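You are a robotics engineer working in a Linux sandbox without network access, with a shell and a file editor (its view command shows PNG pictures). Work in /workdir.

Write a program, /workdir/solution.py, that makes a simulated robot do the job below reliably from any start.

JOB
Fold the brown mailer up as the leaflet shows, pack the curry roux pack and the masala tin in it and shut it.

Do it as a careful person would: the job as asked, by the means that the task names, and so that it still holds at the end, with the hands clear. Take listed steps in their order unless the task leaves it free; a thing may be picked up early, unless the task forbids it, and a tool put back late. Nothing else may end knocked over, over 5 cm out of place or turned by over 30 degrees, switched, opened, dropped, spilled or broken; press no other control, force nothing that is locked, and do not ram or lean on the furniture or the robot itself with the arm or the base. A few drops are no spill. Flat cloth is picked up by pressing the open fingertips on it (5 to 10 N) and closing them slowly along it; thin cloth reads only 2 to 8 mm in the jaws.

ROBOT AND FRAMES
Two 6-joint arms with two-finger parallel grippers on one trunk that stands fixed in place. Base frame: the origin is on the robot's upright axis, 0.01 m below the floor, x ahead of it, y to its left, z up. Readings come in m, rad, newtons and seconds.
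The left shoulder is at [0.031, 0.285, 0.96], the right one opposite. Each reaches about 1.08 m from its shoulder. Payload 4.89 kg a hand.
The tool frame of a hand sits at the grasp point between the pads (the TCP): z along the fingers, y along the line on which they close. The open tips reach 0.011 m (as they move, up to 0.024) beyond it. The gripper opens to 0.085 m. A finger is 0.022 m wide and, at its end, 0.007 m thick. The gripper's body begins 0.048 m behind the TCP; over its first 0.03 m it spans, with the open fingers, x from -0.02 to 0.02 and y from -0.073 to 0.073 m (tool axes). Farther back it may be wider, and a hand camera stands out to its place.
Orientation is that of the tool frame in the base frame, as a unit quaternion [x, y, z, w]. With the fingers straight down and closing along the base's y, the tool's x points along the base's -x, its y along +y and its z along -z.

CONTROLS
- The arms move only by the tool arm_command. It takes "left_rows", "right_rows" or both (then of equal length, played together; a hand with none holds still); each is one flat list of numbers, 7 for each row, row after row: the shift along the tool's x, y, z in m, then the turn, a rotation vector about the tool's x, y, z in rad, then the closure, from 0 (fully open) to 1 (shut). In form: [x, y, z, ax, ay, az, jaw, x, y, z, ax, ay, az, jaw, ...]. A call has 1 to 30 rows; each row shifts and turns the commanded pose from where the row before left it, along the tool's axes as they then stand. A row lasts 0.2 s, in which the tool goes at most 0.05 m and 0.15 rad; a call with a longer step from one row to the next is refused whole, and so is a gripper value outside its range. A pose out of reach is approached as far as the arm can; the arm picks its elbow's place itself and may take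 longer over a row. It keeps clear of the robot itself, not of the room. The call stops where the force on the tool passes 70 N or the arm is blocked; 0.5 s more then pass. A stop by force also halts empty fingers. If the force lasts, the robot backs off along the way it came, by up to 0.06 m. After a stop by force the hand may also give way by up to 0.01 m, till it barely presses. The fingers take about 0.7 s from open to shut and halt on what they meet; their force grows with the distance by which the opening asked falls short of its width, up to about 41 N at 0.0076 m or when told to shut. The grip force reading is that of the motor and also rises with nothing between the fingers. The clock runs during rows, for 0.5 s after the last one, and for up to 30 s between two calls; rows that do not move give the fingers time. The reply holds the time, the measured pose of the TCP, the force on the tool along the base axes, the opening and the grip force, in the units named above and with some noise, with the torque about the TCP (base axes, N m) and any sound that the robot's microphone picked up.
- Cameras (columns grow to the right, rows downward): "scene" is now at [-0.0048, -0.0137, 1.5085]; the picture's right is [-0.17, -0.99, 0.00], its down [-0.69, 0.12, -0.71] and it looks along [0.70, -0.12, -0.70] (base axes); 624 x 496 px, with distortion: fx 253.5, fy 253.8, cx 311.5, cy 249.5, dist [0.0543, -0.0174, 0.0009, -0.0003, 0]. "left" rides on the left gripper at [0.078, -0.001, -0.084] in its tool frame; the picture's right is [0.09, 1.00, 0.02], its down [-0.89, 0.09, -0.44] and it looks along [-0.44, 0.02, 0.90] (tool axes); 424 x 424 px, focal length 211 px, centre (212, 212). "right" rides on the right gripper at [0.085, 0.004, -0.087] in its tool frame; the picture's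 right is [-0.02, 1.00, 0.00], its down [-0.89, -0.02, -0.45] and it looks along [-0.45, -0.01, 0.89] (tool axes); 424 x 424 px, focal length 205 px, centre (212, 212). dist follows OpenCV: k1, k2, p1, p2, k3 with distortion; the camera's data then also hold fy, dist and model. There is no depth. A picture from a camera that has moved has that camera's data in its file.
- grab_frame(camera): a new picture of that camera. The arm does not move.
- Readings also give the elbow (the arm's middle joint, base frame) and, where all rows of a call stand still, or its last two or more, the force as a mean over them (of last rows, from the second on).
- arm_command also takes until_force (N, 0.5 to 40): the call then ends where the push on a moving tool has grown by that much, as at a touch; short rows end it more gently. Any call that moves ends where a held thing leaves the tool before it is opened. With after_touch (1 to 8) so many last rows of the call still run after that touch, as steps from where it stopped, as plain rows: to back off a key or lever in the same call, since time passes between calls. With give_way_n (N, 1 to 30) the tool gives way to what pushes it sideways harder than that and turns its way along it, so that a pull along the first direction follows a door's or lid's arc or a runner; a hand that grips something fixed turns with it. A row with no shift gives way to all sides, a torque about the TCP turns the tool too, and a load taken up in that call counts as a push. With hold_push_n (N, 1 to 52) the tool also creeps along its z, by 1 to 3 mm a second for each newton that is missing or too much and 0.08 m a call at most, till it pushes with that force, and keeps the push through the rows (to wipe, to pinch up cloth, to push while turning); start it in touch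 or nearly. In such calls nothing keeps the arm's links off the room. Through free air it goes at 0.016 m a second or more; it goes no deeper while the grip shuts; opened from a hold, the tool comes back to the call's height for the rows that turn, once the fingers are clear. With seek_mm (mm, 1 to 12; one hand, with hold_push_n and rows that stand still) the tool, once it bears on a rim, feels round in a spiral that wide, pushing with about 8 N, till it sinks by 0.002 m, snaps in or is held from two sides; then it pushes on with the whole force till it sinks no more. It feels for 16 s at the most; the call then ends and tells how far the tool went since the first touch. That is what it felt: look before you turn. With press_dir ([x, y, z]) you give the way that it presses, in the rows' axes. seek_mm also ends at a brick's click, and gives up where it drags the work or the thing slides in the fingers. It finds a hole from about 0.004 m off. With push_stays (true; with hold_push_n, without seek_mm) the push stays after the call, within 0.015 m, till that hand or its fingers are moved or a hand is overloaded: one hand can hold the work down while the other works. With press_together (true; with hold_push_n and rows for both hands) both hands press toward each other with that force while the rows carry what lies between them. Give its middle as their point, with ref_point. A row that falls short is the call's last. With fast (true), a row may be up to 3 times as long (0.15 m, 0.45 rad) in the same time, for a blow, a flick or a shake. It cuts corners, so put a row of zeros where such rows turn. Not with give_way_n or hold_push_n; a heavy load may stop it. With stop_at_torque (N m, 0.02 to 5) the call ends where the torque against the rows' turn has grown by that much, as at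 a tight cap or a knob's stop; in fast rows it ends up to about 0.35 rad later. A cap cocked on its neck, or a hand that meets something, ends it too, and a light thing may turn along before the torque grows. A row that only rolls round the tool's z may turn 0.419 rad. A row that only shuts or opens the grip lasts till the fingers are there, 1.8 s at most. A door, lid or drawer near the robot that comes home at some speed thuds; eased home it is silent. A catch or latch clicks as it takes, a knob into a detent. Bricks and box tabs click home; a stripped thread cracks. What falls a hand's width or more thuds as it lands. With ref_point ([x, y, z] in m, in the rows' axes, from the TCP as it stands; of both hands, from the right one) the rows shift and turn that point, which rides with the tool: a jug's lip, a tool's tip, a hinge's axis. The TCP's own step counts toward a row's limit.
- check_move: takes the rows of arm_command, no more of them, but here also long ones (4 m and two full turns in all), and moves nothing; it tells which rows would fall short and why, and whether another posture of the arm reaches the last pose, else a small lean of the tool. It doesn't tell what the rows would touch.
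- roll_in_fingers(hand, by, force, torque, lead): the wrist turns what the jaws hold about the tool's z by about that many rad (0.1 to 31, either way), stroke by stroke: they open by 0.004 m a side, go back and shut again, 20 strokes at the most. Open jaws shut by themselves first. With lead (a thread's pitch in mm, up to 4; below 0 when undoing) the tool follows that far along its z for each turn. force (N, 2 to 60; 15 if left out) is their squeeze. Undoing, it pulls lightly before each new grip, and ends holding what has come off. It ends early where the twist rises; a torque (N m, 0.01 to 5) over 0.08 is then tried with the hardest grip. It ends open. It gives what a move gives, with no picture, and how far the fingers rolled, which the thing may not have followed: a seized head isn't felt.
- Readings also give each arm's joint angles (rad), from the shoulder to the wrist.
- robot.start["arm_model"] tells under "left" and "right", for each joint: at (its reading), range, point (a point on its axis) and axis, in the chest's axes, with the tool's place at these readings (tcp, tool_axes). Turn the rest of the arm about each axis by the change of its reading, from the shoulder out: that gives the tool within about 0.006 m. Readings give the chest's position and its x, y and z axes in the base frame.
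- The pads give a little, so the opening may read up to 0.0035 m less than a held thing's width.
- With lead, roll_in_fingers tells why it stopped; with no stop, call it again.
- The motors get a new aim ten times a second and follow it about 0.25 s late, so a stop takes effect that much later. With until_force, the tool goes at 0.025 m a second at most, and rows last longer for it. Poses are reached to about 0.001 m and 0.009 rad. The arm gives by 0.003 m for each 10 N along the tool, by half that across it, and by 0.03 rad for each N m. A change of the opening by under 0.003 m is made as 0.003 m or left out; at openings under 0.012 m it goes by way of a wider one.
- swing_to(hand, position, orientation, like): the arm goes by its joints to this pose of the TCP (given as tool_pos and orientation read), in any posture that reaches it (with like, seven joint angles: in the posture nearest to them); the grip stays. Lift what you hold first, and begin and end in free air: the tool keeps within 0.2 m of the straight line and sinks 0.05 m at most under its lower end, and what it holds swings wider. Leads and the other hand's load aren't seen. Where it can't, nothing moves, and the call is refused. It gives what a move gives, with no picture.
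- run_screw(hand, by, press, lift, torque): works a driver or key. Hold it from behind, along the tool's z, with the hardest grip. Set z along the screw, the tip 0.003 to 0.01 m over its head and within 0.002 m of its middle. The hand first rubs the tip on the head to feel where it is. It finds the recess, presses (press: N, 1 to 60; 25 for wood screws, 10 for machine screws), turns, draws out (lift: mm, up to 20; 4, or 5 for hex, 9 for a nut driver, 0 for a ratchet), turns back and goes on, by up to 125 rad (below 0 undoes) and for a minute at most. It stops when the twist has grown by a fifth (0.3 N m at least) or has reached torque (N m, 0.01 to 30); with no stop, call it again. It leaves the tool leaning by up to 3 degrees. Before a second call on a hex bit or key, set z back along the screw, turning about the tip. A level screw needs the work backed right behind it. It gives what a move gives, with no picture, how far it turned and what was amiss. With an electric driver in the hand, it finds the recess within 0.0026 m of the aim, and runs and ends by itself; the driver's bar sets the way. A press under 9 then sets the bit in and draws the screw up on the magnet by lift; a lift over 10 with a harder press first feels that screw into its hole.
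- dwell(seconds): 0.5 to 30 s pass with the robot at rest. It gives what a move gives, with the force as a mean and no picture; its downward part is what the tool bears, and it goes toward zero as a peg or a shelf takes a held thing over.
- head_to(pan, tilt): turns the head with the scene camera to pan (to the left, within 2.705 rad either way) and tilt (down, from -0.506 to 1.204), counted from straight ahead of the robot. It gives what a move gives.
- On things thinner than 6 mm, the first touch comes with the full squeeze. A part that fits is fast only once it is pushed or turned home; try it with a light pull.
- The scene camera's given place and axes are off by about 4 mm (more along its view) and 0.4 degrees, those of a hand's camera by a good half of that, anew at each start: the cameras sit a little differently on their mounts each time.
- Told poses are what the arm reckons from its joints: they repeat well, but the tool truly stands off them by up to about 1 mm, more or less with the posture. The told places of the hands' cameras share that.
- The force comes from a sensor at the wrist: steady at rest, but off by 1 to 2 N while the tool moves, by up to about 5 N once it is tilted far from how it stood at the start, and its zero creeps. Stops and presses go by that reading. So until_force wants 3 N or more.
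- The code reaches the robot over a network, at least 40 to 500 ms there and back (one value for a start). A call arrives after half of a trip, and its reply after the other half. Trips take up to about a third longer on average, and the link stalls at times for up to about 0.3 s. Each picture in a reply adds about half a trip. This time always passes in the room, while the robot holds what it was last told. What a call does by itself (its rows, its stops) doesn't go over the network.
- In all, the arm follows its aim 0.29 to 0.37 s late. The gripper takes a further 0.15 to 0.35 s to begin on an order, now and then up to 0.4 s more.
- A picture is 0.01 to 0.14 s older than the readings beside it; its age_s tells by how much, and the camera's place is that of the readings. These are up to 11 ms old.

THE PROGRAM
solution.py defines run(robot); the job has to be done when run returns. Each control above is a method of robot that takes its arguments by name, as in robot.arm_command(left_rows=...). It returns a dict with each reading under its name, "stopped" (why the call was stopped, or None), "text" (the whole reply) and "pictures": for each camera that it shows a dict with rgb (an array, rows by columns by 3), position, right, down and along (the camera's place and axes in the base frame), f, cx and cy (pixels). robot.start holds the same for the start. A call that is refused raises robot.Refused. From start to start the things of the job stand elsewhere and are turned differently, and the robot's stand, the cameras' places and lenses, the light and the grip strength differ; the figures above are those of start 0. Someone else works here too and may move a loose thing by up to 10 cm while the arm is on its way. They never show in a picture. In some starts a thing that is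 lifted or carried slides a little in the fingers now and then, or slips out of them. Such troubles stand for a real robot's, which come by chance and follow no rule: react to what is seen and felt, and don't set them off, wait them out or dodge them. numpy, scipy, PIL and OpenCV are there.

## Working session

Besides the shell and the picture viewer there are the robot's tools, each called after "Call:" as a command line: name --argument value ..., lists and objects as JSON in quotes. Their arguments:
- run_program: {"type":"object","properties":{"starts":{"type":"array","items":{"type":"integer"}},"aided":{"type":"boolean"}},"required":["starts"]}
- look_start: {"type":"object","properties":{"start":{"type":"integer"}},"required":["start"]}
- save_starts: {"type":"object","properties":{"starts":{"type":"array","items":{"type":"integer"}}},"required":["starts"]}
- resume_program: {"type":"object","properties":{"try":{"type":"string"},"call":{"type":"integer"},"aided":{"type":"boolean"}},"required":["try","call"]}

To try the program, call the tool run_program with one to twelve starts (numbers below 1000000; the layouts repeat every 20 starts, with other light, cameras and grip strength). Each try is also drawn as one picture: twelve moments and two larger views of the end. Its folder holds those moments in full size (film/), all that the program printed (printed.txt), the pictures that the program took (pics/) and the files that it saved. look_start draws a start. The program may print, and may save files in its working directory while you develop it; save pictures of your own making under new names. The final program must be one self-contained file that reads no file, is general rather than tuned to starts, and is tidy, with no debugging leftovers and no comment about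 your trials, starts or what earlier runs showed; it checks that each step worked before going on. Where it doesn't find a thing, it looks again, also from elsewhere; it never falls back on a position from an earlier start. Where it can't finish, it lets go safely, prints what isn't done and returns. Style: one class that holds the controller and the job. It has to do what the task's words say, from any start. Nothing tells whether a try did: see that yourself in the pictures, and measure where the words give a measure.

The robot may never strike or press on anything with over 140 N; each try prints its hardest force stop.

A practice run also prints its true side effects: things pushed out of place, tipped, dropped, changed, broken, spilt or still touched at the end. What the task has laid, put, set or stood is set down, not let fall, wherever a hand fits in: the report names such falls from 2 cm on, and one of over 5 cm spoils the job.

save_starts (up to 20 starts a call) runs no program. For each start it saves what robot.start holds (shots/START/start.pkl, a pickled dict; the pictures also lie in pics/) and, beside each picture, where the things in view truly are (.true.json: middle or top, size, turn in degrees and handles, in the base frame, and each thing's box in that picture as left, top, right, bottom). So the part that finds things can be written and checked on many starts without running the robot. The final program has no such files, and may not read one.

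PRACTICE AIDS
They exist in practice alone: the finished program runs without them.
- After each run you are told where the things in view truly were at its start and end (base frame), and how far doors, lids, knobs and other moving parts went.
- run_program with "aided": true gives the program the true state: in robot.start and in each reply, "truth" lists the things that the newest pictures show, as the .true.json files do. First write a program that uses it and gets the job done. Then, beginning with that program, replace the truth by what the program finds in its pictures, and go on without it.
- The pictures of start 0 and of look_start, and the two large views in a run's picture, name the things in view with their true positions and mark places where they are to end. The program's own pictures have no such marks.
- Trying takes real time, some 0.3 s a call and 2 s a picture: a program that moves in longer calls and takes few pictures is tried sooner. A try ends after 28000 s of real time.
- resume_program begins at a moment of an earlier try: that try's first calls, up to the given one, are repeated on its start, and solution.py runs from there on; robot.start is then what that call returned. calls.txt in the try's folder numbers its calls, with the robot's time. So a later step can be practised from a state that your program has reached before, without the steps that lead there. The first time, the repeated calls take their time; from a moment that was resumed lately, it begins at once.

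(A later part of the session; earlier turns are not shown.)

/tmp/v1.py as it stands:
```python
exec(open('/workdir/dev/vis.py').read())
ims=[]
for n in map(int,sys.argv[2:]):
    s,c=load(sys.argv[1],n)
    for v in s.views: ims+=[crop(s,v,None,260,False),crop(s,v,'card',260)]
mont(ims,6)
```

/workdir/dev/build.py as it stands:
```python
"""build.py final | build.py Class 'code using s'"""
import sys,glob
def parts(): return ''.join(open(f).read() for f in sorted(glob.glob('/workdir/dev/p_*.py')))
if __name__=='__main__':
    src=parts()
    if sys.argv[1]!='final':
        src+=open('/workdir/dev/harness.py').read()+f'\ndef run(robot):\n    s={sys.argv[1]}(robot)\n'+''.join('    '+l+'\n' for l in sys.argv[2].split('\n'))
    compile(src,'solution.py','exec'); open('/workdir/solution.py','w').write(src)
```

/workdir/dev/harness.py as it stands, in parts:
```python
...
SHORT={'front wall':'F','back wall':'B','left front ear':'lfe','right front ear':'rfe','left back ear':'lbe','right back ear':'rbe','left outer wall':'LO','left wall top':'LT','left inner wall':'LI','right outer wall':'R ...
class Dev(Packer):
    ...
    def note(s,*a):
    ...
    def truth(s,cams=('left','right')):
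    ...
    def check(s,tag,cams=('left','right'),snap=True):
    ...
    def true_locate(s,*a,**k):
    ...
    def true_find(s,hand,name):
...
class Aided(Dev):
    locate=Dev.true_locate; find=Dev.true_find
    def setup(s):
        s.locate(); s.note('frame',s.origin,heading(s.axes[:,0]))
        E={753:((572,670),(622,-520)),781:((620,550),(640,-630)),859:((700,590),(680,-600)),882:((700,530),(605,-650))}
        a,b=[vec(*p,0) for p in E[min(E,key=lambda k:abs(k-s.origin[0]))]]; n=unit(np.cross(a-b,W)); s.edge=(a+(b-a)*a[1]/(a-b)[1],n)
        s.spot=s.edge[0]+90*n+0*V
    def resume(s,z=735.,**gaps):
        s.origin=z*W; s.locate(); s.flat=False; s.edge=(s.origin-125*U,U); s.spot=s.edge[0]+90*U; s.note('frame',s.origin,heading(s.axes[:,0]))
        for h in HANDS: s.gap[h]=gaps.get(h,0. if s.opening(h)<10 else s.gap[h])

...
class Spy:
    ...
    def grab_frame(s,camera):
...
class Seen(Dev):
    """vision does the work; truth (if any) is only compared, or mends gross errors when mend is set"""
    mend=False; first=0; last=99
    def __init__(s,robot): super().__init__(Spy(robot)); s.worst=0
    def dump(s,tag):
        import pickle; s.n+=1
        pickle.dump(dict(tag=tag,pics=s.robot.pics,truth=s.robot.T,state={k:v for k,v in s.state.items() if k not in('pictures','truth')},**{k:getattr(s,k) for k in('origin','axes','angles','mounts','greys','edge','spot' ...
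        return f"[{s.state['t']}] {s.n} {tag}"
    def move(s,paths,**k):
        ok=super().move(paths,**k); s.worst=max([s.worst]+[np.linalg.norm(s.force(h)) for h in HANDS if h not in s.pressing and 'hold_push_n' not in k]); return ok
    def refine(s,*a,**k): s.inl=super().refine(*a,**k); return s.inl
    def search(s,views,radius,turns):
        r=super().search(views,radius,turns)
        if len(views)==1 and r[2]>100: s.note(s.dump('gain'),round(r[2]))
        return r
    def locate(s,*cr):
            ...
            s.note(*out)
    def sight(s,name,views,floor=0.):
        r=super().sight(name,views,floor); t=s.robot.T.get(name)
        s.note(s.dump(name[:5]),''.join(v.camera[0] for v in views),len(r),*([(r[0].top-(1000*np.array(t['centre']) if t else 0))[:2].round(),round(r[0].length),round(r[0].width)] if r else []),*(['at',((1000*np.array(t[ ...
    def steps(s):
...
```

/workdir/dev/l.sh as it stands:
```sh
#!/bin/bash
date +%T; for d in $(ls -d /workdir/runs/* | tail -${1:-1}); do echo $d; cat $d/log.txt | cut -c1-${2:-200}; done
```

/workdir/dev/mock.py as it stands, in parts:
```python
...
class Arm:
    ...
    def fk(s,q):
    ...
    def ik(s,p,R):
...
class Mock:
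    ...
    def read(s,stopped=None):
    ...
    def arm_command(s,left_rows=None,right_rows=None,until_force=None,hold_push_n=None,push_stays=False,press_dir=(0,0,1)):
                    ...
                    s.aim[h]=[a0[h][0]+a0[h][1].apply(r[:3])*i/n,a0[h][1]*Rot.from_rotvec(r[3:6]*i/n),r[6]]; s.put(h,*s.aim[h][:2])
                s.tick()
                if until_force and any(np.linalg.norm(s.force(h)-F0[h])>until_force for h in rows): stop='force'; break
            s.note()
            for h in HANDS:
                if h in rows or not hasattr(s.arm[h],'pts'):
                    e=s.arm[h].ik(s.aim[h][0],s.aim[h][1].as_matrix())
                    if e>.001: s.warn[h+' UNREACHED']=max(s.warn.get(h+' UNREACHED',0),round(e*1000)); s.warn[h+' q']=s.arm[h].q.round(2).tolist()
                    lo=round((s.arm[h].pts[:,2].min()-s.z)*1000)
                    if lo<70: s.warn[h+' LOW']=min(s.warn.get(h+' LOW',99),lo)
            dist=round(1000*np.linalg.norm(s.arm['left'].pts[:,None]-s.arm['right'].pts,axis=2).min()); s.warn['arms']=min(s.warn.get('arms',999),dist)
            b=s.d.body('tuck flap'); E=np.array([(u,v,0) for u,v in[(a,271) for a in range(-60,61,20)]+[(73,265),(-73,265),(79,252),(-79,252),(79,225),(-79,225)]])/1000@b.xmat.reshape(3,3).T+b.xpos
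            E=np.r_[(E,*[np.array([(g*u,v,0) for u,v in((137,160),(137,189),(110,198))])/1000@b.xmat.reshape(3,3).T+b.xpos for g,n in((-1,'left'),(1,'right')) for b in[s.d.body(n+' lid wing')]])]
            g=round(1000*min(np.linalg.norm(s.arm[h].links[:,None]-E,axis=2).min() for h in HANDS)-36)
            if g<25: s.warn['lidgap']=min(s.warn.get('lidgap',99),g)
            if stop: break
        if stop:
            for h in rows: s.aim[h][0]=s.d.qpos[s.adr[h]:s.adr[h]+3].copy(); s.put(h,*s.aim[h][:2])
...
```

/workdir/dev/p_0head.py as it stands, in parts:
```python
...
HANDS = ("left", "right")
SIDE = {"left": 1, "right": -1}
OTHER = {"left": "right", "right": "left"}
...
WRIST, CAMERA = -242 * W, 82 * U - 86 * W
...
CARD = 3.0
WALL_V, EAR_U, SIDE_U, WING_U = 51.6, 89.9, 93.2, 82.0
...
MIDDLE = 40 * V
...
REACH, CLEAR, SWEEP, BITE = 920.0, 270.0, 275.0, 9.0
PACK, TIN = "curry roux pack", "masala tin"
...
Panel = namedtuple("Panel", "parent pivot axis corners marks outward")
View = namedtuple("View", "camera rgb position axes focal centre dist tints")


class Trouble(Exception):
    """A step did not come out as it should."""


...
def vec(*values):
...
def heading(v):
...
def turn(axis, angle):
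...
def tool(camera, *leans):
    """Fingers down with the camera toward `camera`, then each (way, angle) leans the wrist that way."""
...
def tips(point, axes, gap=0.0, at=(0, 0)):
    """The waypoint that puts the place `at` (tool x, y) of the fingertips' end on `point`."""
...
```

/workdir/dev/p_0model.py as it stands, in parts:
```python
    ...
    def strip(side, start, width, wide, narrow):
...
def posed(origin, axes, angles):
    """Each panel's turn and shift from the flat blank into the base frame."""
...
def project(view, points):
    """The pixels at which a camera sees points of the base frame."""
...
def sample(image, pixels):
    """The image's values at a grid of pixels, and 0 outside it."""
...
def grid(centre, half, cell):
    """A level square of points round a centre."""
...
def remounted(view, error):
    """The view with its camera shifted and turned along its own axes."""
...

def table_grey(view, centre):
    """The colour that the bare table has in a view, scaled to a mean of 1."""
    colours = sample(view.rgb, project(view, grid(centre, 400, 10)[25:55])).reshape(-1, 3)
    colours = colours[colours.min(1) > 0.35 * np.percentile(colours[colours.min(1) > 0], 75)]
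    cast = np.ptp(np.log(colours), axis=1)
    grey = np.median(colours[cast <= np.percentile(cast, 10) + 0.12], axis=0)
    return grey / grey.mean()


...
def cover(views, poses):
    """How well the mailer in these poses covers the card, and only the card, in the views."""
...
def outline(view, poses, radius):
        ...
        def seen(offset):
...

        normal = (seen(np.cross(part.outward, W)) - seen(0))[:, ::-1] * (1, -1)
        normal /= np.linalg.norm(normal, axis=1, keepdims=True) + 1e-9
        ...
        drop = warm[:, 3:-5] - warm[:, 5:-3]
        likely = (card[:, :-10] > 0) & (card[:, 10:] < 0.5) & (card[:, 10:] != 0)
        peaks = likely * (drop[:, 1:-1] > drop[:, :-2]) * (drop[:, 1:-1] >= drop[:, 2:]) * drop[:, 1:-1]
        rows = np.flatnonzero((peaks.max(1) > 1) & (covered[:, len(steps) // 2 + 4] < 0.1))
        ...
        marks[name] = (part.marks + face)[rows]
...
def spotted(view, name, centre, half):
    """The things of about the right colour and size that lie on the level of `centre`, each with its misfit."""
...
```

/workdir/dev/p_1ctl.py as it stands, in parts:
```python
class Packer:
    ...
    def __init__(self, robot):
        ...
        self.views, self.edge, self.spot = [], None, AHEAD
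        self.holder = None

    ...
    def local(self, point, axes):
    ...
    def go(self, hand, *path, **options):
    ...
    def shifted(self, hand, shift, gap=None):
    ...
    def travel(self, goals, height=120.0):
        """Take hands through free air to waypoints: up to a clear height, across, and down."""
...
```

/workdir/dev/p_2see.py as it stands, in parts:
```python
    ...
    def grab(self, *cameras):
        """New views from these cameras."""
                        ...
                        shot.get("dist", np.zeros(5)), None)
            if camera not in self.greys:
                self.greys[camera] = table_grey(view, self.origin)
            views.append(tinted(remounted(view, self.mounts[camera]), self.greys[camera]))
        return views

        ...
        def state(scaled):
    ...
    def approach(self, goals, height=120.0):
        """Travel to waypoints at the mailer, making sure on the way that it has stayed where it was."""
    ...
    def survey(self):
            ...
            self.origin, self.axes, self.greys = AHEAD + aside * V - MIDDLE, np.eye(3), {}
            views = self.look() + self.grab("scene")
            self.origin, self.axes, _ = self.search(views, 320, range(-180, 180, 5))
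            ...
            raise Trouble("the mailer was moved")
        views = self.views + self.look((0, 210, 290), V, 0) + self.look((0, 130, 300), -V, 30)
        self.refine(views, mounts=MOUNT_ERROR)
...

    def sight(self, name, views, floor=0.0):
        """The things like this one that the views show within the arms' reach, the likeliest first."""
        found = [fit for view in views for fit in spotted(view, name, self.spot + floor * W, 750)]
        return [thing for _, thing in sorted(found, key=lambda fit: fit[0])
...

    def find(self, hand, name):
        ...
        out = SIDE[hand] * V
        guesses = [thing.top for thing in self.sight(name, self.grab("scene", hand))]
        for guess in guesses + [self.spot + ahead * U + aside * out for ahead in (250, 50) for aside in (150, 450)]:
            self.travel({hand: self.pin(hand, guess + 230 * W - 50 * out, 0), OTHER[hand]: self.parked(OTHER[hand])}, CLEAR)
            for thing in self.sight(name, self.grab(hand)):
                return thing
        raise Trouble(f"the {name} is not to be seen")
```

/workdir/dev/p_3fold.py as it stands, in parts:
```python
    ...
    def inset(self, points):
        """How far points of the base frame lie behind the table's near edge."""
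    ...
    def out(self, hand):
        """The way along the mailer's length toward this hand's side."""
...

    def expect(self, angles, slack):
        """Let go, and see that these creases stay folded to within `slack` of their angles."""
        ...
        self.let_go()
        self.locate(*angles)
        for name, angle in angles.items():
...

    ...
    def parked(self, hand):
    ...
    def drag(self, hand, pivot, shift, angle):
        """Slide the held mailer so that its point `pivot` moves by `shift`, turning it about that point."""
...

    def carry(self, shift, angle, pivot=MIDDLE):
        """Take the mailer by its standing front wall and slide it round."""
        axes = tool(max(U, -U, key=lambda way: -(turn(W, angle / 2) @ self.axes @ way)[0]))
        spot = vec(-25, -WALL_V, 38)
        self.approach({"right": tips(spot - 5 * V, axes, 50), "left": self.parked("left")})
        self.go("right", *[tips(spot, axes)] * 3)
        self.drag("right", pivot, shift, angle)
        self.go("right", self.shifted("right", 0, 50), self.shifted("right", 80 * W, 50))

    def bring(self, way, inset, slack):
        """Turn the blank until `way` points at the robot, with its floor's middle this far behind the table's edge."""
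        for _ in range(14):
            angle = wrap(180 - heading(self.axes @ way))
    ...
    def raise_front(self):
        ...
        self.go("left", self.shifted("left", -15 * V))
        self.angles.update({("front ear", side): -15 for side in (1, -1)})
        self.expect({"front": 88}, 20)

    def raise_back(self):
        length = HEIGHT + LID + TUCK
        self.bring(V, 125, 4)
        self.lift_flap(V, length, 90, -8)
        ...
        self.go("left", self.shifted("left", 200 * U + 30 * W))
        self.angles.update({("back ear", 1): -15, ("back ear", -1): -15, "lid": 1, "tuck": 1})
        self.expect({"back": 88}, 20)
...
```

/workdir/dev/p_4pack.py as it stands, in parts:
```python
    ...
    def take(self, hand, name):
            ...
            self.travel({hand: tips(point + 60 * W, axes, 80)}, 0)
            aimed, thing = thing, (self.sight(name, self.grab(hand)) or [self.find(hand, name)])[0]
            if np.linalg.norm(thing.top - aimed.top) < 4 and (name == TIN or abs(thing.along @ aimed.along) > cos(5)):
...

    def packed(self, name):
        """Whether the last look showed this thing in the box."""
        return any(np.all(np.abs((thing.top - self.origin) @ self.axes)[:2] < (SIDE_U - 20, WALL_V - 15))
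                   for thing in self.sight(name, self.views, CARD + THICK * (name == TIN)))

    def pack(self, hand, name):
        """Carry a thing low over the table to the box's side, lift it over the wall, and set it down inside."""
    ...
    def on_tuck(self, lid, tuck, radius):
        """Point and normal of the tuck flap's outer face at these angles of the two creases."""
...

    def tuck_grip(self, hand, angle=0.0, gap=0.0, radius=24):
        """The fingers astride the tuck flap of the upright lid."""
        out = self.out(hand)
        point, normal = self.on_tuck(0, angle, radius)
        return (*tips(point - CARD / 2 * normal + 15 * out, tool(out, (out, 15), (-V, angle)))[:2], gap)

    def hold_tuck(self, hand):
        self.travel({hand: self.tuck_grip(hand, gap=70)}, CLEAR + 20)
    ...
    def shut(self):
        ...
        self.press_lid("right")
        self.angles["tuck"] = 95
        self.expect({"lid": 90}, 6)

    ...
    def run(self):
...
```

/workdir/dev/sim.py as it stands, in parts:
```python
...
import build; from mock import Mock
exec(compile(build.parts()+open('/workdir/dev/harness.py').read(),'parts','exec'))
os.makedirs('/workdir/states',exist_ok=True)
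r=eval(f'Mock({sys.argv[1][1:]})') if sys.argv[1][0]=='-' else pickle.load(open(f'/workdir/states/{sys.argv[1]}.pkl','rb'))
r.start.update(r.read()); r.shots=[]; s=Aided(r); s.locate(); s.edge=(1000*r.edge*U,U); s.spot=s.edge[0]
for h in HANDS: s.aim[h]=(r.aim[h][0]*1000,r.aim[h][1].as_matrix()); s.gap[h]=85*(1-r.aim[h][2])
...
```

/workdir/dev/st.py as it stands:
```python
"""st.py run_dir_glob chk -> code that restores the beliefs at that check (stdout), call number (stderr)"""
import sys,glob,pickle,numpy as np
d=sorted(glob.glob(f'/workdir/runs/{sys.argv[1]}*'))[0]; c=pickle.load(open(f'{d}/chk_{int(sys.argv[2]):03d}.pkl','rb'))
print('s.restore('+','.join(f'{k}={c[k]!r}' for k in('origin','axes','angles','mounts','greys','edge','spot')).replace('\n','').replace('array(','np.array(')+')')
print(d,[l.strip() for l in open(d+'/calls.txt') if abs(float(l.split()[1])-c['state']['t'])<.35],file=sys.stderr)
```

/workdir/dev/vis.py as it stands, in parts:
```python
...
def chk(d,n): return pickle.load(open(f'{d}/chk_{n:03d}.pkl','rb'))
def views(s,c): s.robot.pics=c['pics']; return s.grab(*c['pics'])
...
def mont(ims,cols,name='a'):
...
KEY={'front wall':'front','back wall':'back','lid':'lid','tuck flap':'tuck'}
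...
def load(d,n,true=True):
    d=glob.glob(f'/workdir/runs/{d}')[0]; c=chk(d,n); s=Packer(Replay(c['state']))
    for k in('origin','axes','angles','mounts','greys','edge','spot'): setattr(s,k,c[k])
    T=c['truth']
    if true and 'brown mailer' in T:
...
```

View /workdir/pics/a.png

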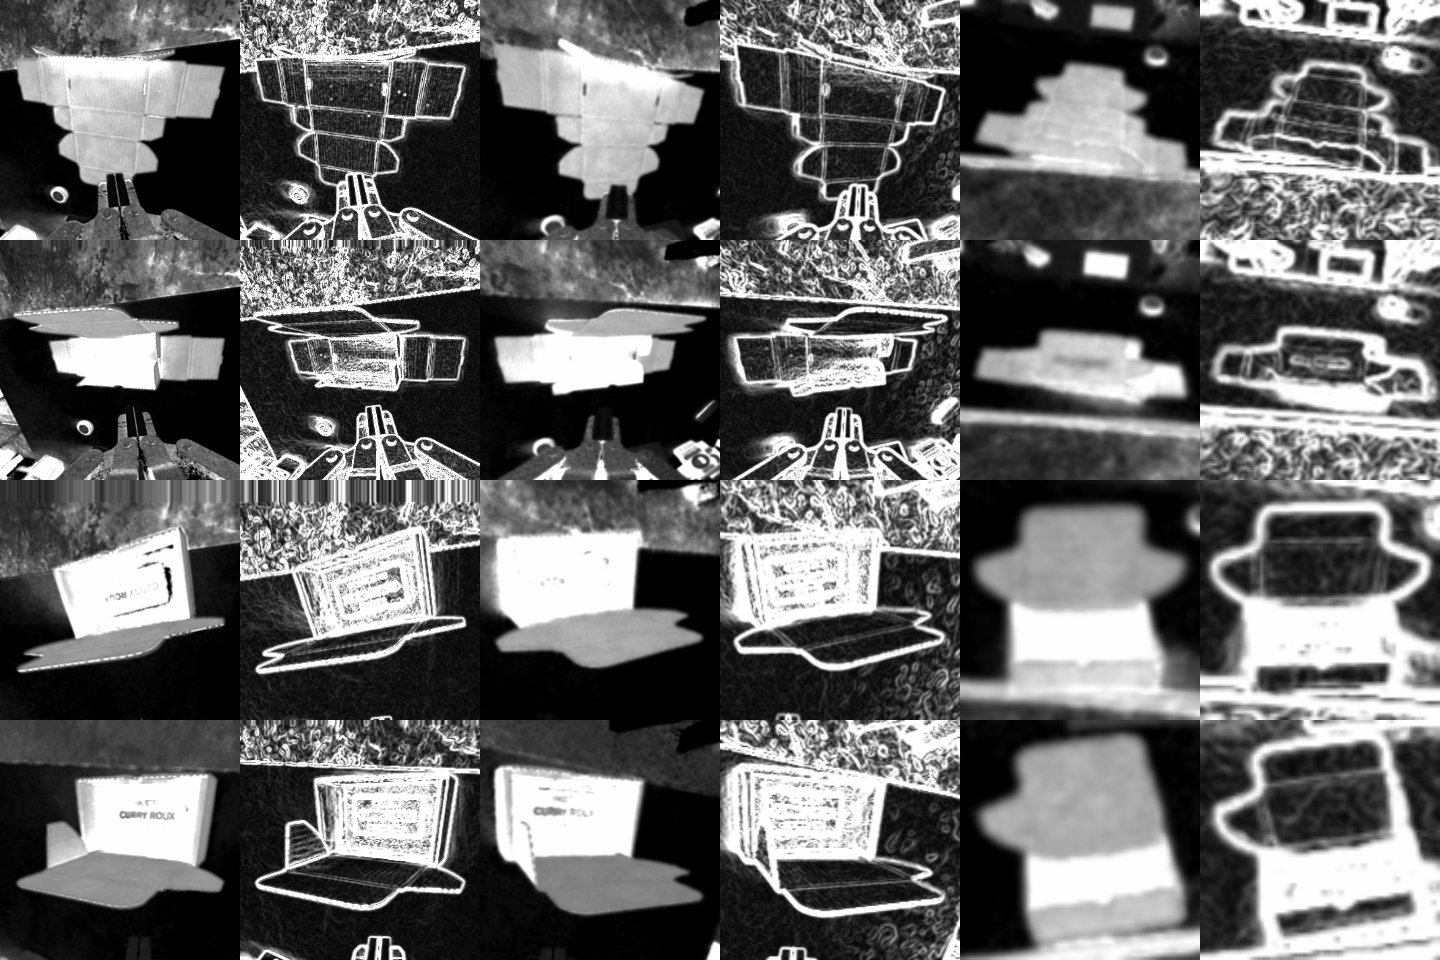

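```bash
cd /workdir && cat > dev/ed.py <<'EOF'
H,M,C,S,F,P=[f'/workdir/dev/p_{n}.py' for n in('0head','0model','1ctl','2see','3fold','4pack')]
def sub(p,a,b,n=1):
    t=open(p).read(); assert a in t,(p,a); open(p,'w').write(t.replace(a,b) if n==0 else t.replace(a,b,n))
def redef(p,name,new):
    """replace a whole function or method"""
    import re
    t=open(p).read(); m=re.search(rf'^( *)def {name}\(.*?\n(?=\n*(\1def |\1# -|\Z|class ))',t,re.S|re.M); assert m,name
    open(p,'w').write(t[:m.start()]+new.lstrip('\n')+(t[m.end():] if new.strip() else t[m.end():].lstrip('\n')))
EOF
python3 - <<'EOF'
exec(open('dev/ed.py').read())
redef(M,'table_grey','''
def table_colours(view, centre):
    """The colours that a view shows on a strip of the table, without the shadows and the dark grippers."""
    colours = sample(view.rgb, project(view, grid(centre, 400, 10)[35:60])).reshape(-1, 3)
    return colours[colours.min(1) > 0.35 * np.percentile(colours[colours.min(1) > 0], 75)]


def palette(view, centre):
    """How a camera renders the bare table's grey, and how much yellower it renders the card."""
    colours = table_colours(view, centre)
    cast = np.ptp(np.log(colours), axis=1)
    grey = np.median(colours[cast <= np.percentile(cast, 10) + 0.12], axis=0)
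    yellow = np.log(colours / grey) @ (0, 1, -1)
    return grey / grey.mean(), np.median(np.r_[yellow[yellow > 0.18], 0.35])
''')
redef(M,'tinted','''
def tinted(view, grey, card):
    """The view in balanced colours, with a map from -1 to 1 for the card and each thing; 0 behind the fingers."""
    rgb = view.rgb / grey
    red, yellow = np.log(rgb) @ np.float32((1, -1, 0)), np.log(rgb) @ np.float32((0, 1, -1))
    x, y = np.moveaxis((np.indices(red.shape[::-1]).T - view.centre) / view.focal, -1, 0)
    clear = (view.camera == "scene") | (y < 0.07 + 0.5 * np.maximum(0, abs(x) - 0.15))
    light = np.sqrt(rgb[..., 0] / np.percentile(rgb[..., 0][clear], 80))
    tests = {"card": [(light * yellow / card - 0.6) / 0.15, (red - 0.02) / 0.04],
             PACK: [(red - yellow - 0.2) / 0.1, (red - 0.55) / 0.1],
             TIN: [(-red - 0.14) / 0.1, (yellow - 0.14) / 0.1]}
    tints = {name: np.clip(np.min(test, axis=0), -1, 1) * (clear | (name != "card")) for name, test in tests.items()}
    return view._replace(rgb=rgb, tints=tints)
''')
sub(M,'''        likely = (card[:, :-10] > 0) & (card[:, 10:] < 0.5) & (card[:, 10:] != 0)
''','''        likely = (card[:, :-10] > 0) & (card[:, 10:] != 0) & (warm[:, 10:] < 0.7 * warm[:, :-10])
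''')
sub(S,'''            if camera not in self.greys:
                self.greys[camera] = table_grey(view, self.origin)
            views.append(tinted(remounted(view, self.mounts[camera]), self.greys[camera]))''','''            if camera not in self.palettes:
                self.palettes[camera] = palette(view, self.origin)
            views.append(tinted(remounted(view, self.mounts[camera]), *self.palettes[camera]))''')
for p in (S,C,'dev/harness.py','dev/st.py'): sub(p,'greys','palettes',0)
redef(S,'locate','''
    def fit(self, creases, radius, swing):
        """Fit the mailer's pose, its standing walls and these creases to the last views; False if it fits badly."""
        def likelihood(angle):
            poses = posed(self.origin, self.axes, {**self.angles, name: angle})
            return cover(self.views, poses) - 0.7 * abs(angle - self.angles[name])

        walls = [name for name in ("back", "front") if self.angles[name] and name not in creases]
        for names, step in ((walls, 4), (walls + creases, 2)):
            self.origin, self.axes, _ = self.search(self.views, radius, range(-swing, swing + 1, step))
            radius, swing = 24, 6
            self.refine(self.views, walls)
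            for name in names:
                self.angles[name] = max(range(-31, 131, 3), key=likelihood)
        return self.refine(self.views, walls + creases) > 80

    def locate(self, *creases, outlook=ABOVE):
        """Look where the mailer is now, and at what angles these creases stand."""
        for shift, radius, swing in ((0, 140, 40), (70, 300, 180), (-70, 300, 180)):
            self.views = self.look(outlook, shift * U) + self.grab("scene")
            if self.fit(list(creases), radius, swing):
                return
        raise Trouble("the mailer is not to be seen")
''')
redef(S,'look','''
    def look(self, outlook, shift=0):
        """Views of the mailer from both hands; the right hand mirrors the left one's outlook."""
        goals, middle = {}, self.origin + self.axes @ MIDDLE + shift
        for hand in HANDS:
            mirror = vec(1, SIDE[hand], 1)
            axes = tool(outlook.camera * mirror, (V * mirror, outlook.lean))
            goals[hand] = *self.local(middle + outlook.place * mirror - axes @ CAMERA, axes), 0
        self.travel(goals, CLEAR)
        return self.grab(*HANDS)
''')
sub(S,'self.look() +','self.look(ABOVE) +'); sub(S,'self.look((0, 210, 290), V, 0) + self.look((0, 130, 300), -V, 30)','self.look(ASLANT) + self.look(REVERSED)')
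sub(H,'''View = namedtuple("View", "camera rgb position axes focal centre dist tints")
''','''View = namedtuple("View", "camera rgb position axes focal centre dist tints")
Outlook = namedtuple("Outlook", "place camera lean")

ABOVE, BESIDE = Outlook((-70, 150, 380), -U, 22), Outlook((-40, 230, 190), V, 48)
ASLANT, REVERSED = Outlook((0, 210, 290), V, 0), Outlook((0, 130, 300), -V, 30)
''')
sub('dev/vis.py',"""    for k in('origin','axes','angles','mounts','greys','edge','spot'): setattr(s,k,c[k])
""","""    if 'palettes' not in c: c0=chk(d,2); s.origin=c0['origin']; views(s,c0); c['palettes']=s.palettes
    for k in('origin','axes','angles','mounts','palettes','edge','spot'): setattr(s,k,c[k])
""")
EOF
cat > dev/tv.py <<'EOF'
"""tv.py run.. : refit each saved locate from disturbed beliefs; prints pose error and verified creases"""
exec(open('/workdir/dev/vis.py').read())
EXP={'front':88,'back':88,'front ear':95,'back ear':95,'outer':90,'wing':100,'lid':90}
for d in [x for a in sys.argv[1:] for x in sorted(glob.glob('/workdir/runs/'+a))]:
    d=d.split('/')[-1]; prev=None; out=[]; E=[]
    for n in range(2,len(glob.glob(f'/workdir/runs/{d}/chk_*'))+1):
        if chk('/workdir/runs/'+d,n)['tag']!='loc': continue
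        s,c=load(d,n); o,a,A=s.origin,s.axes,dict(s.angles)
        for k in KEY:
            if k in c['truth']: A[KEY[k]]=c['truth'][k]['now']*(abs(c['truth'][k]['now'])>3)
        prev=prev or A; base=lambda k:k if isinstance(k,str) else k[0]
        cr=[k for k in A if base(k) in EXP and A[k]-prev[k]>40]
        s.angles={**A,'back':prev['back'],'front':prev['front'],**{k:EXP[base(k)] for k in cr}}; s.origin=o+(9,-7,0); s.axes=turn(W,3)@a
        ok=s.fit(cr,140,40); e=np.r_[((s.origin-o)@a)[:2],heading(a.T@s.axes@U)]; E.append(e)
        if abs(e).max()>1.5 or not ok: out.append(f'#{n}{e}{"" if ok else "FAIL"}')
        out+=[f'{base(k)}={s.angles[k]:.0f}/{A[k]:.0f}' for k in cr+[k for k in('front','back') if abs(s.angles[k]-A[k])>5 and k not in cr]]
        if cr and 'neg' in dir():
            s,_=load(d,last); s.angles={**prev,**{k:EXP[base(k)] for k in cr}}; s.fit(cr,140,40); out.append('('+','.join(f'{s.angles[k]:.0f}' for k in cr)+')')
        prev=A; last=n; neg=1
    print(d,'rms',np.sqrt(np.mean(np.square(E),0)),*out)
EOF
time python3 dev/tv.py '031*'
```

```text
Traceback (most recent call last):
  File "/workdir/dev/tv.py", line 14, in <module>
    ok=s.fit(cr,140,40); e=np.r_[((s.origin-o)@a)[:2],heading(a.T@s.axes@U)]; E.append(e)
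  File "parts", line 523, in fit
  File "parts", line 467, in search
cv2.error: OpenCV(4.12.0) /io/opencv/modules/imgproc/src/templmatch.cpp:1168: error: (-215:Assertion failed) (depth == CV_8U || depth == CV_32F) && type == _templ.type() && _img.dims() <= 2 in function 'matchTemplate'


real	0m0.388s
user	0m0.485s
sys	0m0.064s
```

```bash
cd /workdir && sed -i 's/np.median(np.r_\[yellow\[yellow > 0.18\], 0.35\])/float(np.median([*yellow[yellow > 0.18], 0.35]))/' dev/p_0model.py && time python3 dev/tv.py '031*'
python3 - <<'EOF'
exec(open('/workdir/dev/vis.py').read())
for d,ns in(('031_start2',(25,29,30,36,38)),('031_start14',(48,50,59))):
    for n in ns:
        s,c=load(d,n)
        for name in(PACK,TIN): print(n,name[:4],[(v.camera[0],round(m,2),*((t.top-s.origin)@s.axes)[:2].round().tolist(),round(t.length),round(t.width)) for v in s.views for m,t in spotted(v,name,s.origin+(3+18*(name==TIN))*W,120)],end=' ')
        print([int((sample(v.tints[PACK],project(v,grid(s.origin+21*W,40,2)))>0).mean()*100) for v in s.views])
s,c=load('031_start2',17); print([int((sample(v.tints[PACK],project(v,grid(s.origin+21*W,40,2)))>0).mean()*100) for v in s.views])
EOF
```

```text
031_start14 rms [0.5 0.3 0.1] front=90/90 (1) back=89/89 (0) front ear=104/99 back ear=92/76 (-22,-17) front ear=101/100 back ear=93/77 (-22,-17) outer=90/90 (1) outer=90/90 wing=84/86 (-0,9) wing=104/100 (-1)
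031_start2 rms [0.4 1.  0.3] front=88/88 (1) back=90/89 (-0) front ear=110/100 back ear=91/87 (-17,-17) front ear=101/102 back ear=93/92 (-17,-18) outer=90/90 (1) outer=90/90 (0) #29[-0.3 -2.4 -0.3] front=91/85 front=90/82 wing=103/101 (5) wing=105/100 (-1) lid=84/92 (54)
25 curr [('l', np.float64(0.26), -5.0, -2.0, 131, 68)] 25 masa [] [11, 2, 6]
29 curr [] 29 masa [] [12, 7, 5]
30 curr [('l', np.float64(0.23), -10.0, -2.0, 122, 66)] 30 masa [] [11, 6, 3]
36 curr [] 36 masa [('l', np.float64(0.13), -0.0, -1.0, 50, 49), ('r', np.float64(0.15), -2.0, -1.0, 49, 48)] [13, 4, 1]
38 curr [] 38 masa [('l', np.float64(0.17), -1.0, -1.0, 49, 47), ('r', np.float64(0.13), -1.0, -2.0, 49, 49)] [11, 3, 1]
48 curr [('l', np.float64(0.03), -3.0, -7.0, 117, 56), ('r', np.float64(0.28), -1.0, -14.0, 118, 69)] 48 masa [] [23, 53, 8]
50 curr [('l', np.float64(0.06), -4.0, -6.0, 118, 57), ('r', np.float64(0.14), -1.0, -8.0, 116, 62)] 50 masa [] [26, 47, 9]
59 curr [('l', np.float64(0.14), -12.0, -7.0, 99, 56), ('r', np.float64(0.08), 0.0, -8.0, 117, 58)] 59 masa [('l', np.float64(0.09), 0.0, -1.0, 56, 51), ('r', np.float64(0.09), -1.0, -1.0, 56, 51)] [14, 17, 2]
[0, 0, 0]
real	1m0.928s
user	1m0.929s
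sys	0m0.112s
```

```bash
cd /workdir && ls runs/031_start14/film runs/031_start14 | head -30 | tr '\n' ' '; awk '$2>1060 && $2<1115 || $2>1386 && $2<1417' runs/031_start14/calls.txt | tr '\n' ';' | sed 's/ s arm_command//g'
```

```text
runs/031_start14: calls.txt chk_001.pkl chk_002.pkl chk_003.pkl chk_004.pkl chk_005.pkl chk_006.pkl chk_007.pkl chk_008.pkl chk_009.pkl chk_010.pkl chk_011.pkl chk_012.pkl chk_013.pkl chk_014.pkl chk_015.pkl chk_016.pkl chk_017.pkl chk_018.pkl chk_019.pkl chk_020.pkl chk_021.pkl chk_022.pkl chk_023.pkl chk_024.pkl chk_025.pkl chk_026.pkl chk_027.pkl chk_028.pkl 455 1062.9;456 1066.5;457 1070.3;458 1072.9;459 1075.7;460 1078.1;461 1082.3;462 1083.5;463 1089.2;464 1093.8;465 1096.4;466 1099.2;467 1102.0;468 1103.6;469 1104.8;470 1106.1;471 1112.9;472 1114.1;473 1114.5 s grab_frame;583 1387.4;584 1387.8 s grab_frame;585 1388.4 s grab_frame;586 1389.0 s grab_frame;587 1394.8;588 1395.2 s grab_frame;589 1397.6;590 1400.3;591 1405.6;592 1408.0;593 1412.4;594 1416.3;
```

```bash
cd /workdir && python3 - <<'EOF'
exec(open('/workdir/dev/vis.py').read())
from mock import Arm
st=pickle.load(open('shots/14/start.pkl','rb'))
for d,n in(('031_start14',62),('031_start2',39)):
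    s,c=load(d,n); A=Arm(st['arm_model']['right']); print(s.edge,s.origin)
    for a in range(0,106,7):
        p,R,_=s.tuck_grip('right',a)
        for _ in range(5): e=A.ik((s.origin+s.axes@p)/1000,s.axes@R)
        if a in(56,84,98,105):
            P=A.fk(A.q)[2]*1000; print(a,round(e,4),A.q.round(2),P[2:].round().tolist(),s.inset(P[3:]).round())
EOF
ls runs/031_start14/film
```

```text
(array([ 684.9, -195.2,  736. ]), array([ 1. , -0.1,  0. ])) [772.9   1.3 736. ]
56 0.0 [ 0.3  0.8  1.6  3.4  1.6 -1.4] [[337.0, -310.0, 1263.0], [584.0, -219.0, 973.0], [540.0, -99.0, 973.0], [671.0, -56.0, 1003.0]] [ -98. -152.  -25.]
84 0.0 [ 0.4  1.1  1.6  4.1  1.7 -1.5] [[400.0, -275.0, 1169.0], [582.0, -202.0, 830.0], [535.0, -84.0, 830.0], [641.0, -55.0, 919.0]] [-102. -158.  -55.]
98 0.0 [ 0.4  1.2  1.4  4.3  1.7 -1.6] [[428.0, -264.0, 1104.0], [606.0, -193.0, 762.0], [558.0, -75.0, 762.0], [642.0, -55.0, 874.0]] [ -79. -136.  -54.]
105 0.0 [ 0.4  1.3  1.3  4.4  1.7 -1.7] [[439.0, -262.0, 1069.0], [623.0, -189.0, 731.0], [576.0, -71.0, 731.0], [646.0, -55.0, 852.0]] [ -62. -118.  -50.]
(array([614.9,  52.9, 747.3]), array([1., 0., 0.])) [688.4   1.  747.3]
56 0.0 [ 0.4  0.7  1.9  3.5  1.7 -1.3] [[292.0, -311.0, 1299.0], [507.0, -218.0, 984.0], [456.0, -102.0, 984.0], [586.0, -55.0, 1014.0]] [-120. -165.  -33.]
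84 0.0 [ 0.5  1.   1.8  4.2  1.8 -1.5] [[371.0, -263.0, 1204.0], [505.0, -198.0, 841.0], [450.0, -84.0, 841.0], [556.0, -55.0, 931.0]] [-120. -170.  -64.]
98 0.0 [ 0.5  1.1  1.6  4.5  1.8 -1.6] [[404.0, -247.0, 1140.0], [528.0, -188.0, 773.0], [473.0, -73.0, 773.0], [557.0, -55.0, 886.0]] [ -97. -147.  -63.]
105 0.0 [ 0.4  1.2  1.6  4.6  1.8 -1.7] [[417.0, -243.0, 1108.0], [545.0, -183.0, 742.0], [490.0, -68.0, 742.0], [561.0, -55.0, 864.0]] [ -80. -130.  -58.]
00_0s.png
01_188s.png
02_441s.png
03_590s.png
04_669s.png
05_844s.png
06_1020s.png
07_1144s.png
08_1228s.png
09_1343s.png
10_1429s.png
11_1500s.png
```

```bash
cd /workdir && python3 - <<'EOF'
exec(open('dev/ed.py').read())
sub(M,'PACK: [(red - yellow - 0.2) / 0.1, (red - 0.55) / 0.1]','PACK: [(red - 0.5 * abs(yellow) - 0.5) / 0.1]')
redef(P,'tuck_grip','''
    def tuck_grip(self, hand, angle=0.0, gap=0.0, radius=24):
        """The fingers astride the tuck flap; past halfway the lid leans back, which keeps the wrist off the table."""
        out, lid = self.out(hand), np.interp(angle, (55, 105), (0, -28))
        point, normal = self.on_tuck(lid, angle, radius)
        return (*tips(point - CARD / 2 * normal + 15 * out, tool(out, (out, 15), (-V, lid + angle)))[:2], gap)
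''')
redef(P,'packed','''
    def packed(self, name):
        """Whether the last look showed this thing in the box."""
        inside = self.origin + (grid(30 * W, 40, 2) * (1.8, 1, 1)) @ self.axes.T
        return any(np.mean(sample(view.tints[name], project(view, inside)) > 0) > 0.04 for view in self.views)
''')
sub(S,'def sight(self, name, views, floor=0.0):','def sight(self, name, *cameras):')
sub(S,'that the views show within','that the cameras show within')
sub(S,'for view in views for fit in spotted(view, name, self.spot + floor * W, 750)','for view in self.grab(*cameras) for fit in spotted(view, name, self.spot, 750)')
sub(S,'self.sight(name, self.grab("scene", hand))]','self.sight(name, "scene", hand)] + self.last_seen[name]'); sub(S,'''self.sight(name, self.grab(hand)):
''','''self.sight(name, hand):
                self.last_seen[name] = [thing.top]
'''); sub(P,'self.sight(name, self.grab(hand))','self.sight(name, hand)')
sub(C,'self.holder = None','self.holder, self.last_seen = None, {PACK: [], TIN: []}')
redef(F,'carry','''
    def carry(self, shift, angle, pivot=MIDDLE):
        """Slide the mailer round by its standing front wall, with the hand on whose side that wall passes."""
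        halfway = turn(W, angle / 2) @ self.axes
        hand = "left" if halfway[1, 1] < 0 else "right"
        axes = tool(max(U, -U, key=lambda way: (halfway @ way) @ (SIDE[hand] * V - 2 * U)), (SIDE[hand] * U, 10))
        spot = vec(25 * SIDE[hand], -WALL_V, 38)
        self.approach({hand: tips(spot - 5 * V, axes, 50), OTHER[hand]: self.parked(OTHER[hand])})
        self.go(hand, *[tips(spot, axes)] * 3)
        self.drag(hand, pivot, shift, angle)
        self.go(hand, self.shifted(hand, 0, 50), self.shifted(hand, 80 * W, 50))
''')
sub(F,'self.bring(V, 125, 4)','self.bring(V, max(90, self.inset(710 * U)), 4)')
sub(F,'''    def expect(self, angles, slack):''','''    def expect(self, angles, slack, outlook=ABOVE):'''); sub(F,'self.locate(*angles)','self.locate(*angles, outlook=outlook)')
sub(P,'self.expect({"lid": 90}, 6)','self.expect({"lid": 90, "tuck": 90}, 6, BESIDE)'); sub(P,'        self.angles["tuck"] = 95\n','')
sub(F,'self.angles.update({("back ear", 1): -15, ("back ear", -1): -15, "lid": 1, "tuck": 1})','self.angles.update({("back ear", side): -18 for side in (1, -1)})'); sub(F,'side): -15 for','side): -18 for')
D='dev/harness.py'
sub(D,'''    def sight(s,name,views,floor=0.):
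        r=super().sight(name,views,floor)''','''    def packed(s,name):
        r=super().packed(name); t=s.robot.T.get(name)
        if r: s.note('packed',name[:5],*([((1000*np.array(t['centre'])-s.origin)@s.axes).round(),t.get('tilt')] if t else []))
        return r
    def sight(s,name,*cams,floor=0):
        r=super().sight(name,*cams)'''); sub(D,"''.join(v.camera[0] for v in views)","''.join(v[0] for v in cams)")
sub(D,'''    locate=Dev.true_locate; find=Dev.true_find
''','''    def grab(s,*c): return []
    def search(s,*a): return 0,0,0
    def sight(s,name,*c): return [s.true_find(c[0],name)]
    def packed(s,name): return np.linalg.norm(s.true_find('left',name).top-s.origin)<80
    def locate(s,*cr,outlook=ABOVE):
        s.check('pre'); s.look(outlook); s.check('look',snap=False); s.true_locate(); s.angles.update({KEY[k]:s.T[k]['now'] for k in KEY})
''')
sub('dev/sim.py','s.locate(); s.edge=(1000*r.edge*U,U); s.spot=s.edge[0]','s.origin=0*W; s.true_locate(); s.angles.update({KEY[k]:t["now"] for k,t in s.truth().items() if k in KEY}); s.edge=(1000*r.edge*U,U); s.spot=s.edge[0]+90*U+s.origin*W')
sub('dev/mock.py','''                    lo=round((s.arm[h].pts[:,2].min()-s.z)*1000)
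                    if lo<70:''','''                    Q=s.arm[h].links; lo=round(1000*np.hypot(np.maximum(0,Q[:,2]-s.z),np.maximum(0,s.edge-Q[:,0])).min())
                    if lo<110:''')
EOF
cat dev/f.sh; (python3 dev/sim.py '-c=(.755,0,.741),yaw=-88,edge=.70' far_a 's.raise_front(); s.raise_back(); s.fold_ears("left"); s.fold_ears("right")' > /tmp/a.txt 2>&1; python3 dev/sim.py far_a far_b 's.fold_side("right"); s.fold_side("left")' >> /tmp/a.txt 2>&1 ) ; cut -c1-330 /tmp/a.txt | sed 's/ Fl .*//' | tail -40
```

```text
grep -v astray | sed -E 's/ [lr](inner|wall top)\|[lr]?[BF](ear|wall):[0-9]\b//g; s/ (pack\|base|tin\|pack):[0-9]\b//g' | cut -c1-330
[20.8] pre: F=83 | [-0.6  2.5  1.5] yaw -1 tilt 0
        l+pad|Fwall:43 l-pad|Fwall:11 lFear|base-1-1:295 louter|lFear:24 r+pad|base:32 r-pad|base:20 rFear|base1-1:295 router|rFear:24 {'arms': 160}
[26.5] look:  | [-0.6  1.6  1.5] yaw -1 tilt 0
         {'arms': 221}
[41.4] pre:  | [0.  0.1 1.6] yaw 0 tilt 0
        r+face|Fwall:40 r-face|Fwall:40 {'arms': 256}
[45.5] look:  | [0.  0.1 1.6] yaw 0 tilt 0
         {'arms': 310}
[78.6] pre: B=82 lid=5 tuck=1 | [-0.  -0.4  1.5] yaw 0 tilt 0
        l+pad|Bwall:48 l+pad|lid:4 l+pad|tuck flap:2 l-pad|tuck flap:2 lBear|base-11:368 louter|lBear:32 r+pad|base:15 r+pad|louter:15 r-pad|base:15 r-pad|louter:15 rBear|base11:368 router|rBear:32 {'arms': 202, 'lidgap': 19}
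[84.5] look:  | [-0.  -0.4  1.5] yaw 0 tilt 0
        r+pad|louter:0 r-pad|louter:0 {'arms': 318}
[118.5] pre: rfe=99 rbe=92 | [-0.2  0.3  1.5] yaw 0 tilt 0
        l+coupler|rlid wing:13 l+pad|rBear:4 l+pad|rFear:3 l-follower|rBear:3 l-pad|rBear:2 l-pad|rFear:3 r+face|Fwall:41 r+pad|Fwall:9 r-face|Fwall:42 r-pad|Fwall:6 router|rBear:2 {'arms': 226}
[122.9] look:  | [-0.2  0.3  1.5] yaw 0 tilt 0
         {'arms': 316}
[156.6] pre: lfe=98 lbe=92 | [0.1 0.3 1.5] yaw 0 tilt 0
        l+face|Fwall:41 l+pad|Fwall:5 l-face|Fwall:41 l-pad|Fwall:8 r+follower|lBear:9 r+pad|lBear:4 r+pad|lFear:3 r-coupler|llid wing:9 r-pad|lBear:4 r-pad|lFear:5 {'arms': 226}
[161.0] look:  | [0.1 0.3 1.5] yaw 0 tilt 0
         {'arms': 316}
    t 219.7 TEXT ['click']
[226.3] pre: F=83 B=83 lfe=90 rfe=99 lbe=89 rbe=92 LO=89 LT=86 LI=93 lid=5 tuck=1 | [ 1.2 -0.7  1.5] yaw 1 tilt 0
        l+face|Fwall:42 l+pad|linner:20 l-face|Fwall:41 l-pad|linner:5 lBear|base-11:0 linner tab|base:9 linner tab|table:3 linner|lBear:7 linner|lFear:6 louter|lBear:11 louter|lFear:8 lwall top|lBear:37 lwall top|lFear:7 r+pad|linner:4 r+pad|louter:4 r-pad|linner:9 r-pad|lwall top:29 rBear|base11:0 {'arms': 127, 'lidgap': 18, '
[232.3] look:  | [ 1.2 -0.7  1.5] yaw 1 tilt 0
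        linner|lBear:0 linner|lFear:1 {'arms': 193}
    t 291.9 TEXT ['click']
[298.5] pre: F=89 rfe=90 rbe=90 RO=90 RT=87 RI=93 | [-0.9  1.1  1.5] yaw -1 tilt 0
        l+pad|lid:1 l+pad|rinner:10 l+pad|rwall top:29 l-pad|rinner:3 l-pad|router:1 linner|lBear:1 linner|lFear:2 lwall top|Bwall:2 lwall top|lBear:1 r+face|Fwall:41 r+pad|rinner:5 r-face|Fwall:42 r-pad|rinner:18 rinner tab|base:9 rinner tab|rFear:1 rinner tab|table:3 rinner|rBear:6 rinner|rFear:6 router|rBear:7 router|rFear:8 
[304.5] look:  | [-0.9  1.1  1.5] yaw -1 tilt 0
        linner|lFear:1 rinner|rFear:1 {'arms': 193}
```

```bash
cd /workdir && python3 - <<'EOF'
exec(open('/workdir/dev/vis.py').read())
ims=[]
for d,n,name in(('031_start2',22,PACK),('031_start14',47,PACK),('031_start2',35,TIN),('031_start14',23,'card')):
    s,c=load(d,n,False); v=s.views[0]
    ims+=[np.uint8(np.clip(v.rgb[:,:,::-1],0,255)),np.dstack([np.uint8(127+127*v.tints[name])]*3)]
    print([(round(m,2),round(t.length),round(t.width)) for m,t in spotted(v,name,s.spot,750)] if name!='card' else s.search(s.views,120,(-15,0,15))[2])
mont([cv2.resize(i,(300,300)) for i in ims],4)
for d,ns in(('031_start2',(17,25,29,30,36,38)),('031_start14',(42,48,50,59))):
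    for n in ns:
        s,c=load(d,n); I=s.origin + (grid(30 * W, 40, 2) * (1.8, 1, 1)) @ s.axes.T
        print(n,[[int(100*np.mean(sample(v.tints[k], project(v, I)) > 0)) for v in s.views] for k in(PACK,TIN)],end=' ')
EOF
```

```text
[(np.float64(0.04), 117, 56)]
[(np.float64(0.03), 116, 56)]
[(np.float64(0.06), 54, 52)]
1047.1152
17 [[0, 0, 0], [0, 0, 0]] 25 [[23, 8, 23], [0, 0, 0]] 29 [[26, 11, 23], [0, 0, 0]] 30 [[24, 9, 24], [0, 0, 0]] 36 [[27, 7, 12], [9, 8, 0]] 38 [[24, 7, 11], [9, 8, 0]] 42 [[0, 0, 0], [0, 0, 0]] 48 [[44, 44, 26], [0, 0, 0]] 50 [[45, 43, 25], [0, 0, 0]] 59 [[26, 25, 12], [11, 11, 0]] 
```

View /workdir/pics/a.png

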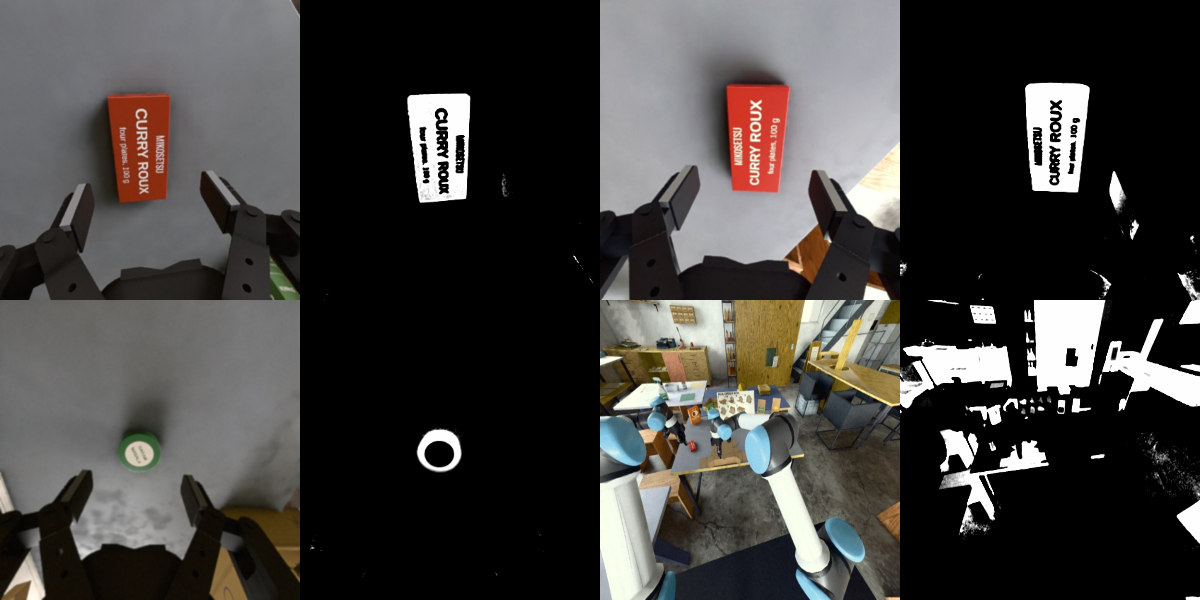

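```bash
cd /workdir && cat > dev/r.py <<'EOF'
"""r.py run : compact report of each start's log"""
import sys,glob,re,collections
for d in sorted(glob.glob(f'/workdir/runs/{sys.argv[1]}*')):
    out=[]; seen=set(); n=0; E=0
    for l in open(d+'/log.txt'):
        l=re.sub(r' +',' ',l.strip()).replace('[ ','[').replace('. ',' ').replace('.]',']')
        if l.startswith('=='):
            w=l.split(); out.append(f"|{w[-4]}@{float(w[-3]):.0f}"+(f" F{w[-1]}" if int(w[-1])>30 else '')); seen=set()
        elif 'TROUBLE' in l or l.startswith(('packed','watch','grip')): out.append(l[:130])
        elif 'TEXT' in l:
            for x in eval(l[l.index('['):]):
                k=x[:45] if 'leant' in x or 'heard' in x else x[:24]
                if k not in seen and not x.startswith('hardest'): out.append(f"{k}@{l.split()[1]}".replace('heard: ','').replace(' hand out of reach',' OOR')); seen.add(k)
        elif ' loc ' in l:
            m=re.search(r'err \[(\S+) (\S+) (\S+?) ?\] (\S+)',l); e=max(abs(float(m[k])) for k in(1,2,4)) if m else 0; w=l.split()
            cr=[c for c in re.findall(r'\w+=\S+',l) if not re.match('[LR][TI]=',c) and not re.match(r'[lr][fb]e=\S+/(-\d+|90)$',c)]
            if e>2 or int(w[3])<150 or 'MENDED' in l: out.append(f'#{w[1]} n{w[3]} '+(m[0] if m else '')+' MENDED'*('MENDED' in l))
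            out+=cr
        elif ' gain ' in l and int(l.split()[-1])>300: out.append('gain')
    print(d.split('/')[-1],*out)
EOF
python3 - <<'EOF'
exec(open('dev/ed.py').read())
sub('dev/harness.py',"""'hold_push_n' not in k]); return ok
""","""'hold_push_n' not in k])
        if s.watch and s.watch[0] in s.title:
            s.robot.grab_frame(camera='scene'); T=s.robot.T; ch=[k for k in T if k in SHORT and SHORT[k] in s.watch[1:] and abs(T[k]['now']-s.seen.get(k,0))>6]
            if ch: s.note('watch',s.state['t'],*[f"{SHORT[k]}:{T[k]['now']:.0f}" for k in ch]); s.seen.update({k:T[k]['now'] for k in ch})
        return ok
""")
sub('dev/harness.py','mend=False;','mend=False; watch=None; title="";'); sub('dev/harness.py',"s.worst=0\n            try","s.worst=0; s.title=title\n            try")
EOF
cp /tmp/v1.py dev/v1.py
python3 dev/build.py Seen 's.watch=("side","lw","rw"); s.run()'
```

```text
(no output)
```

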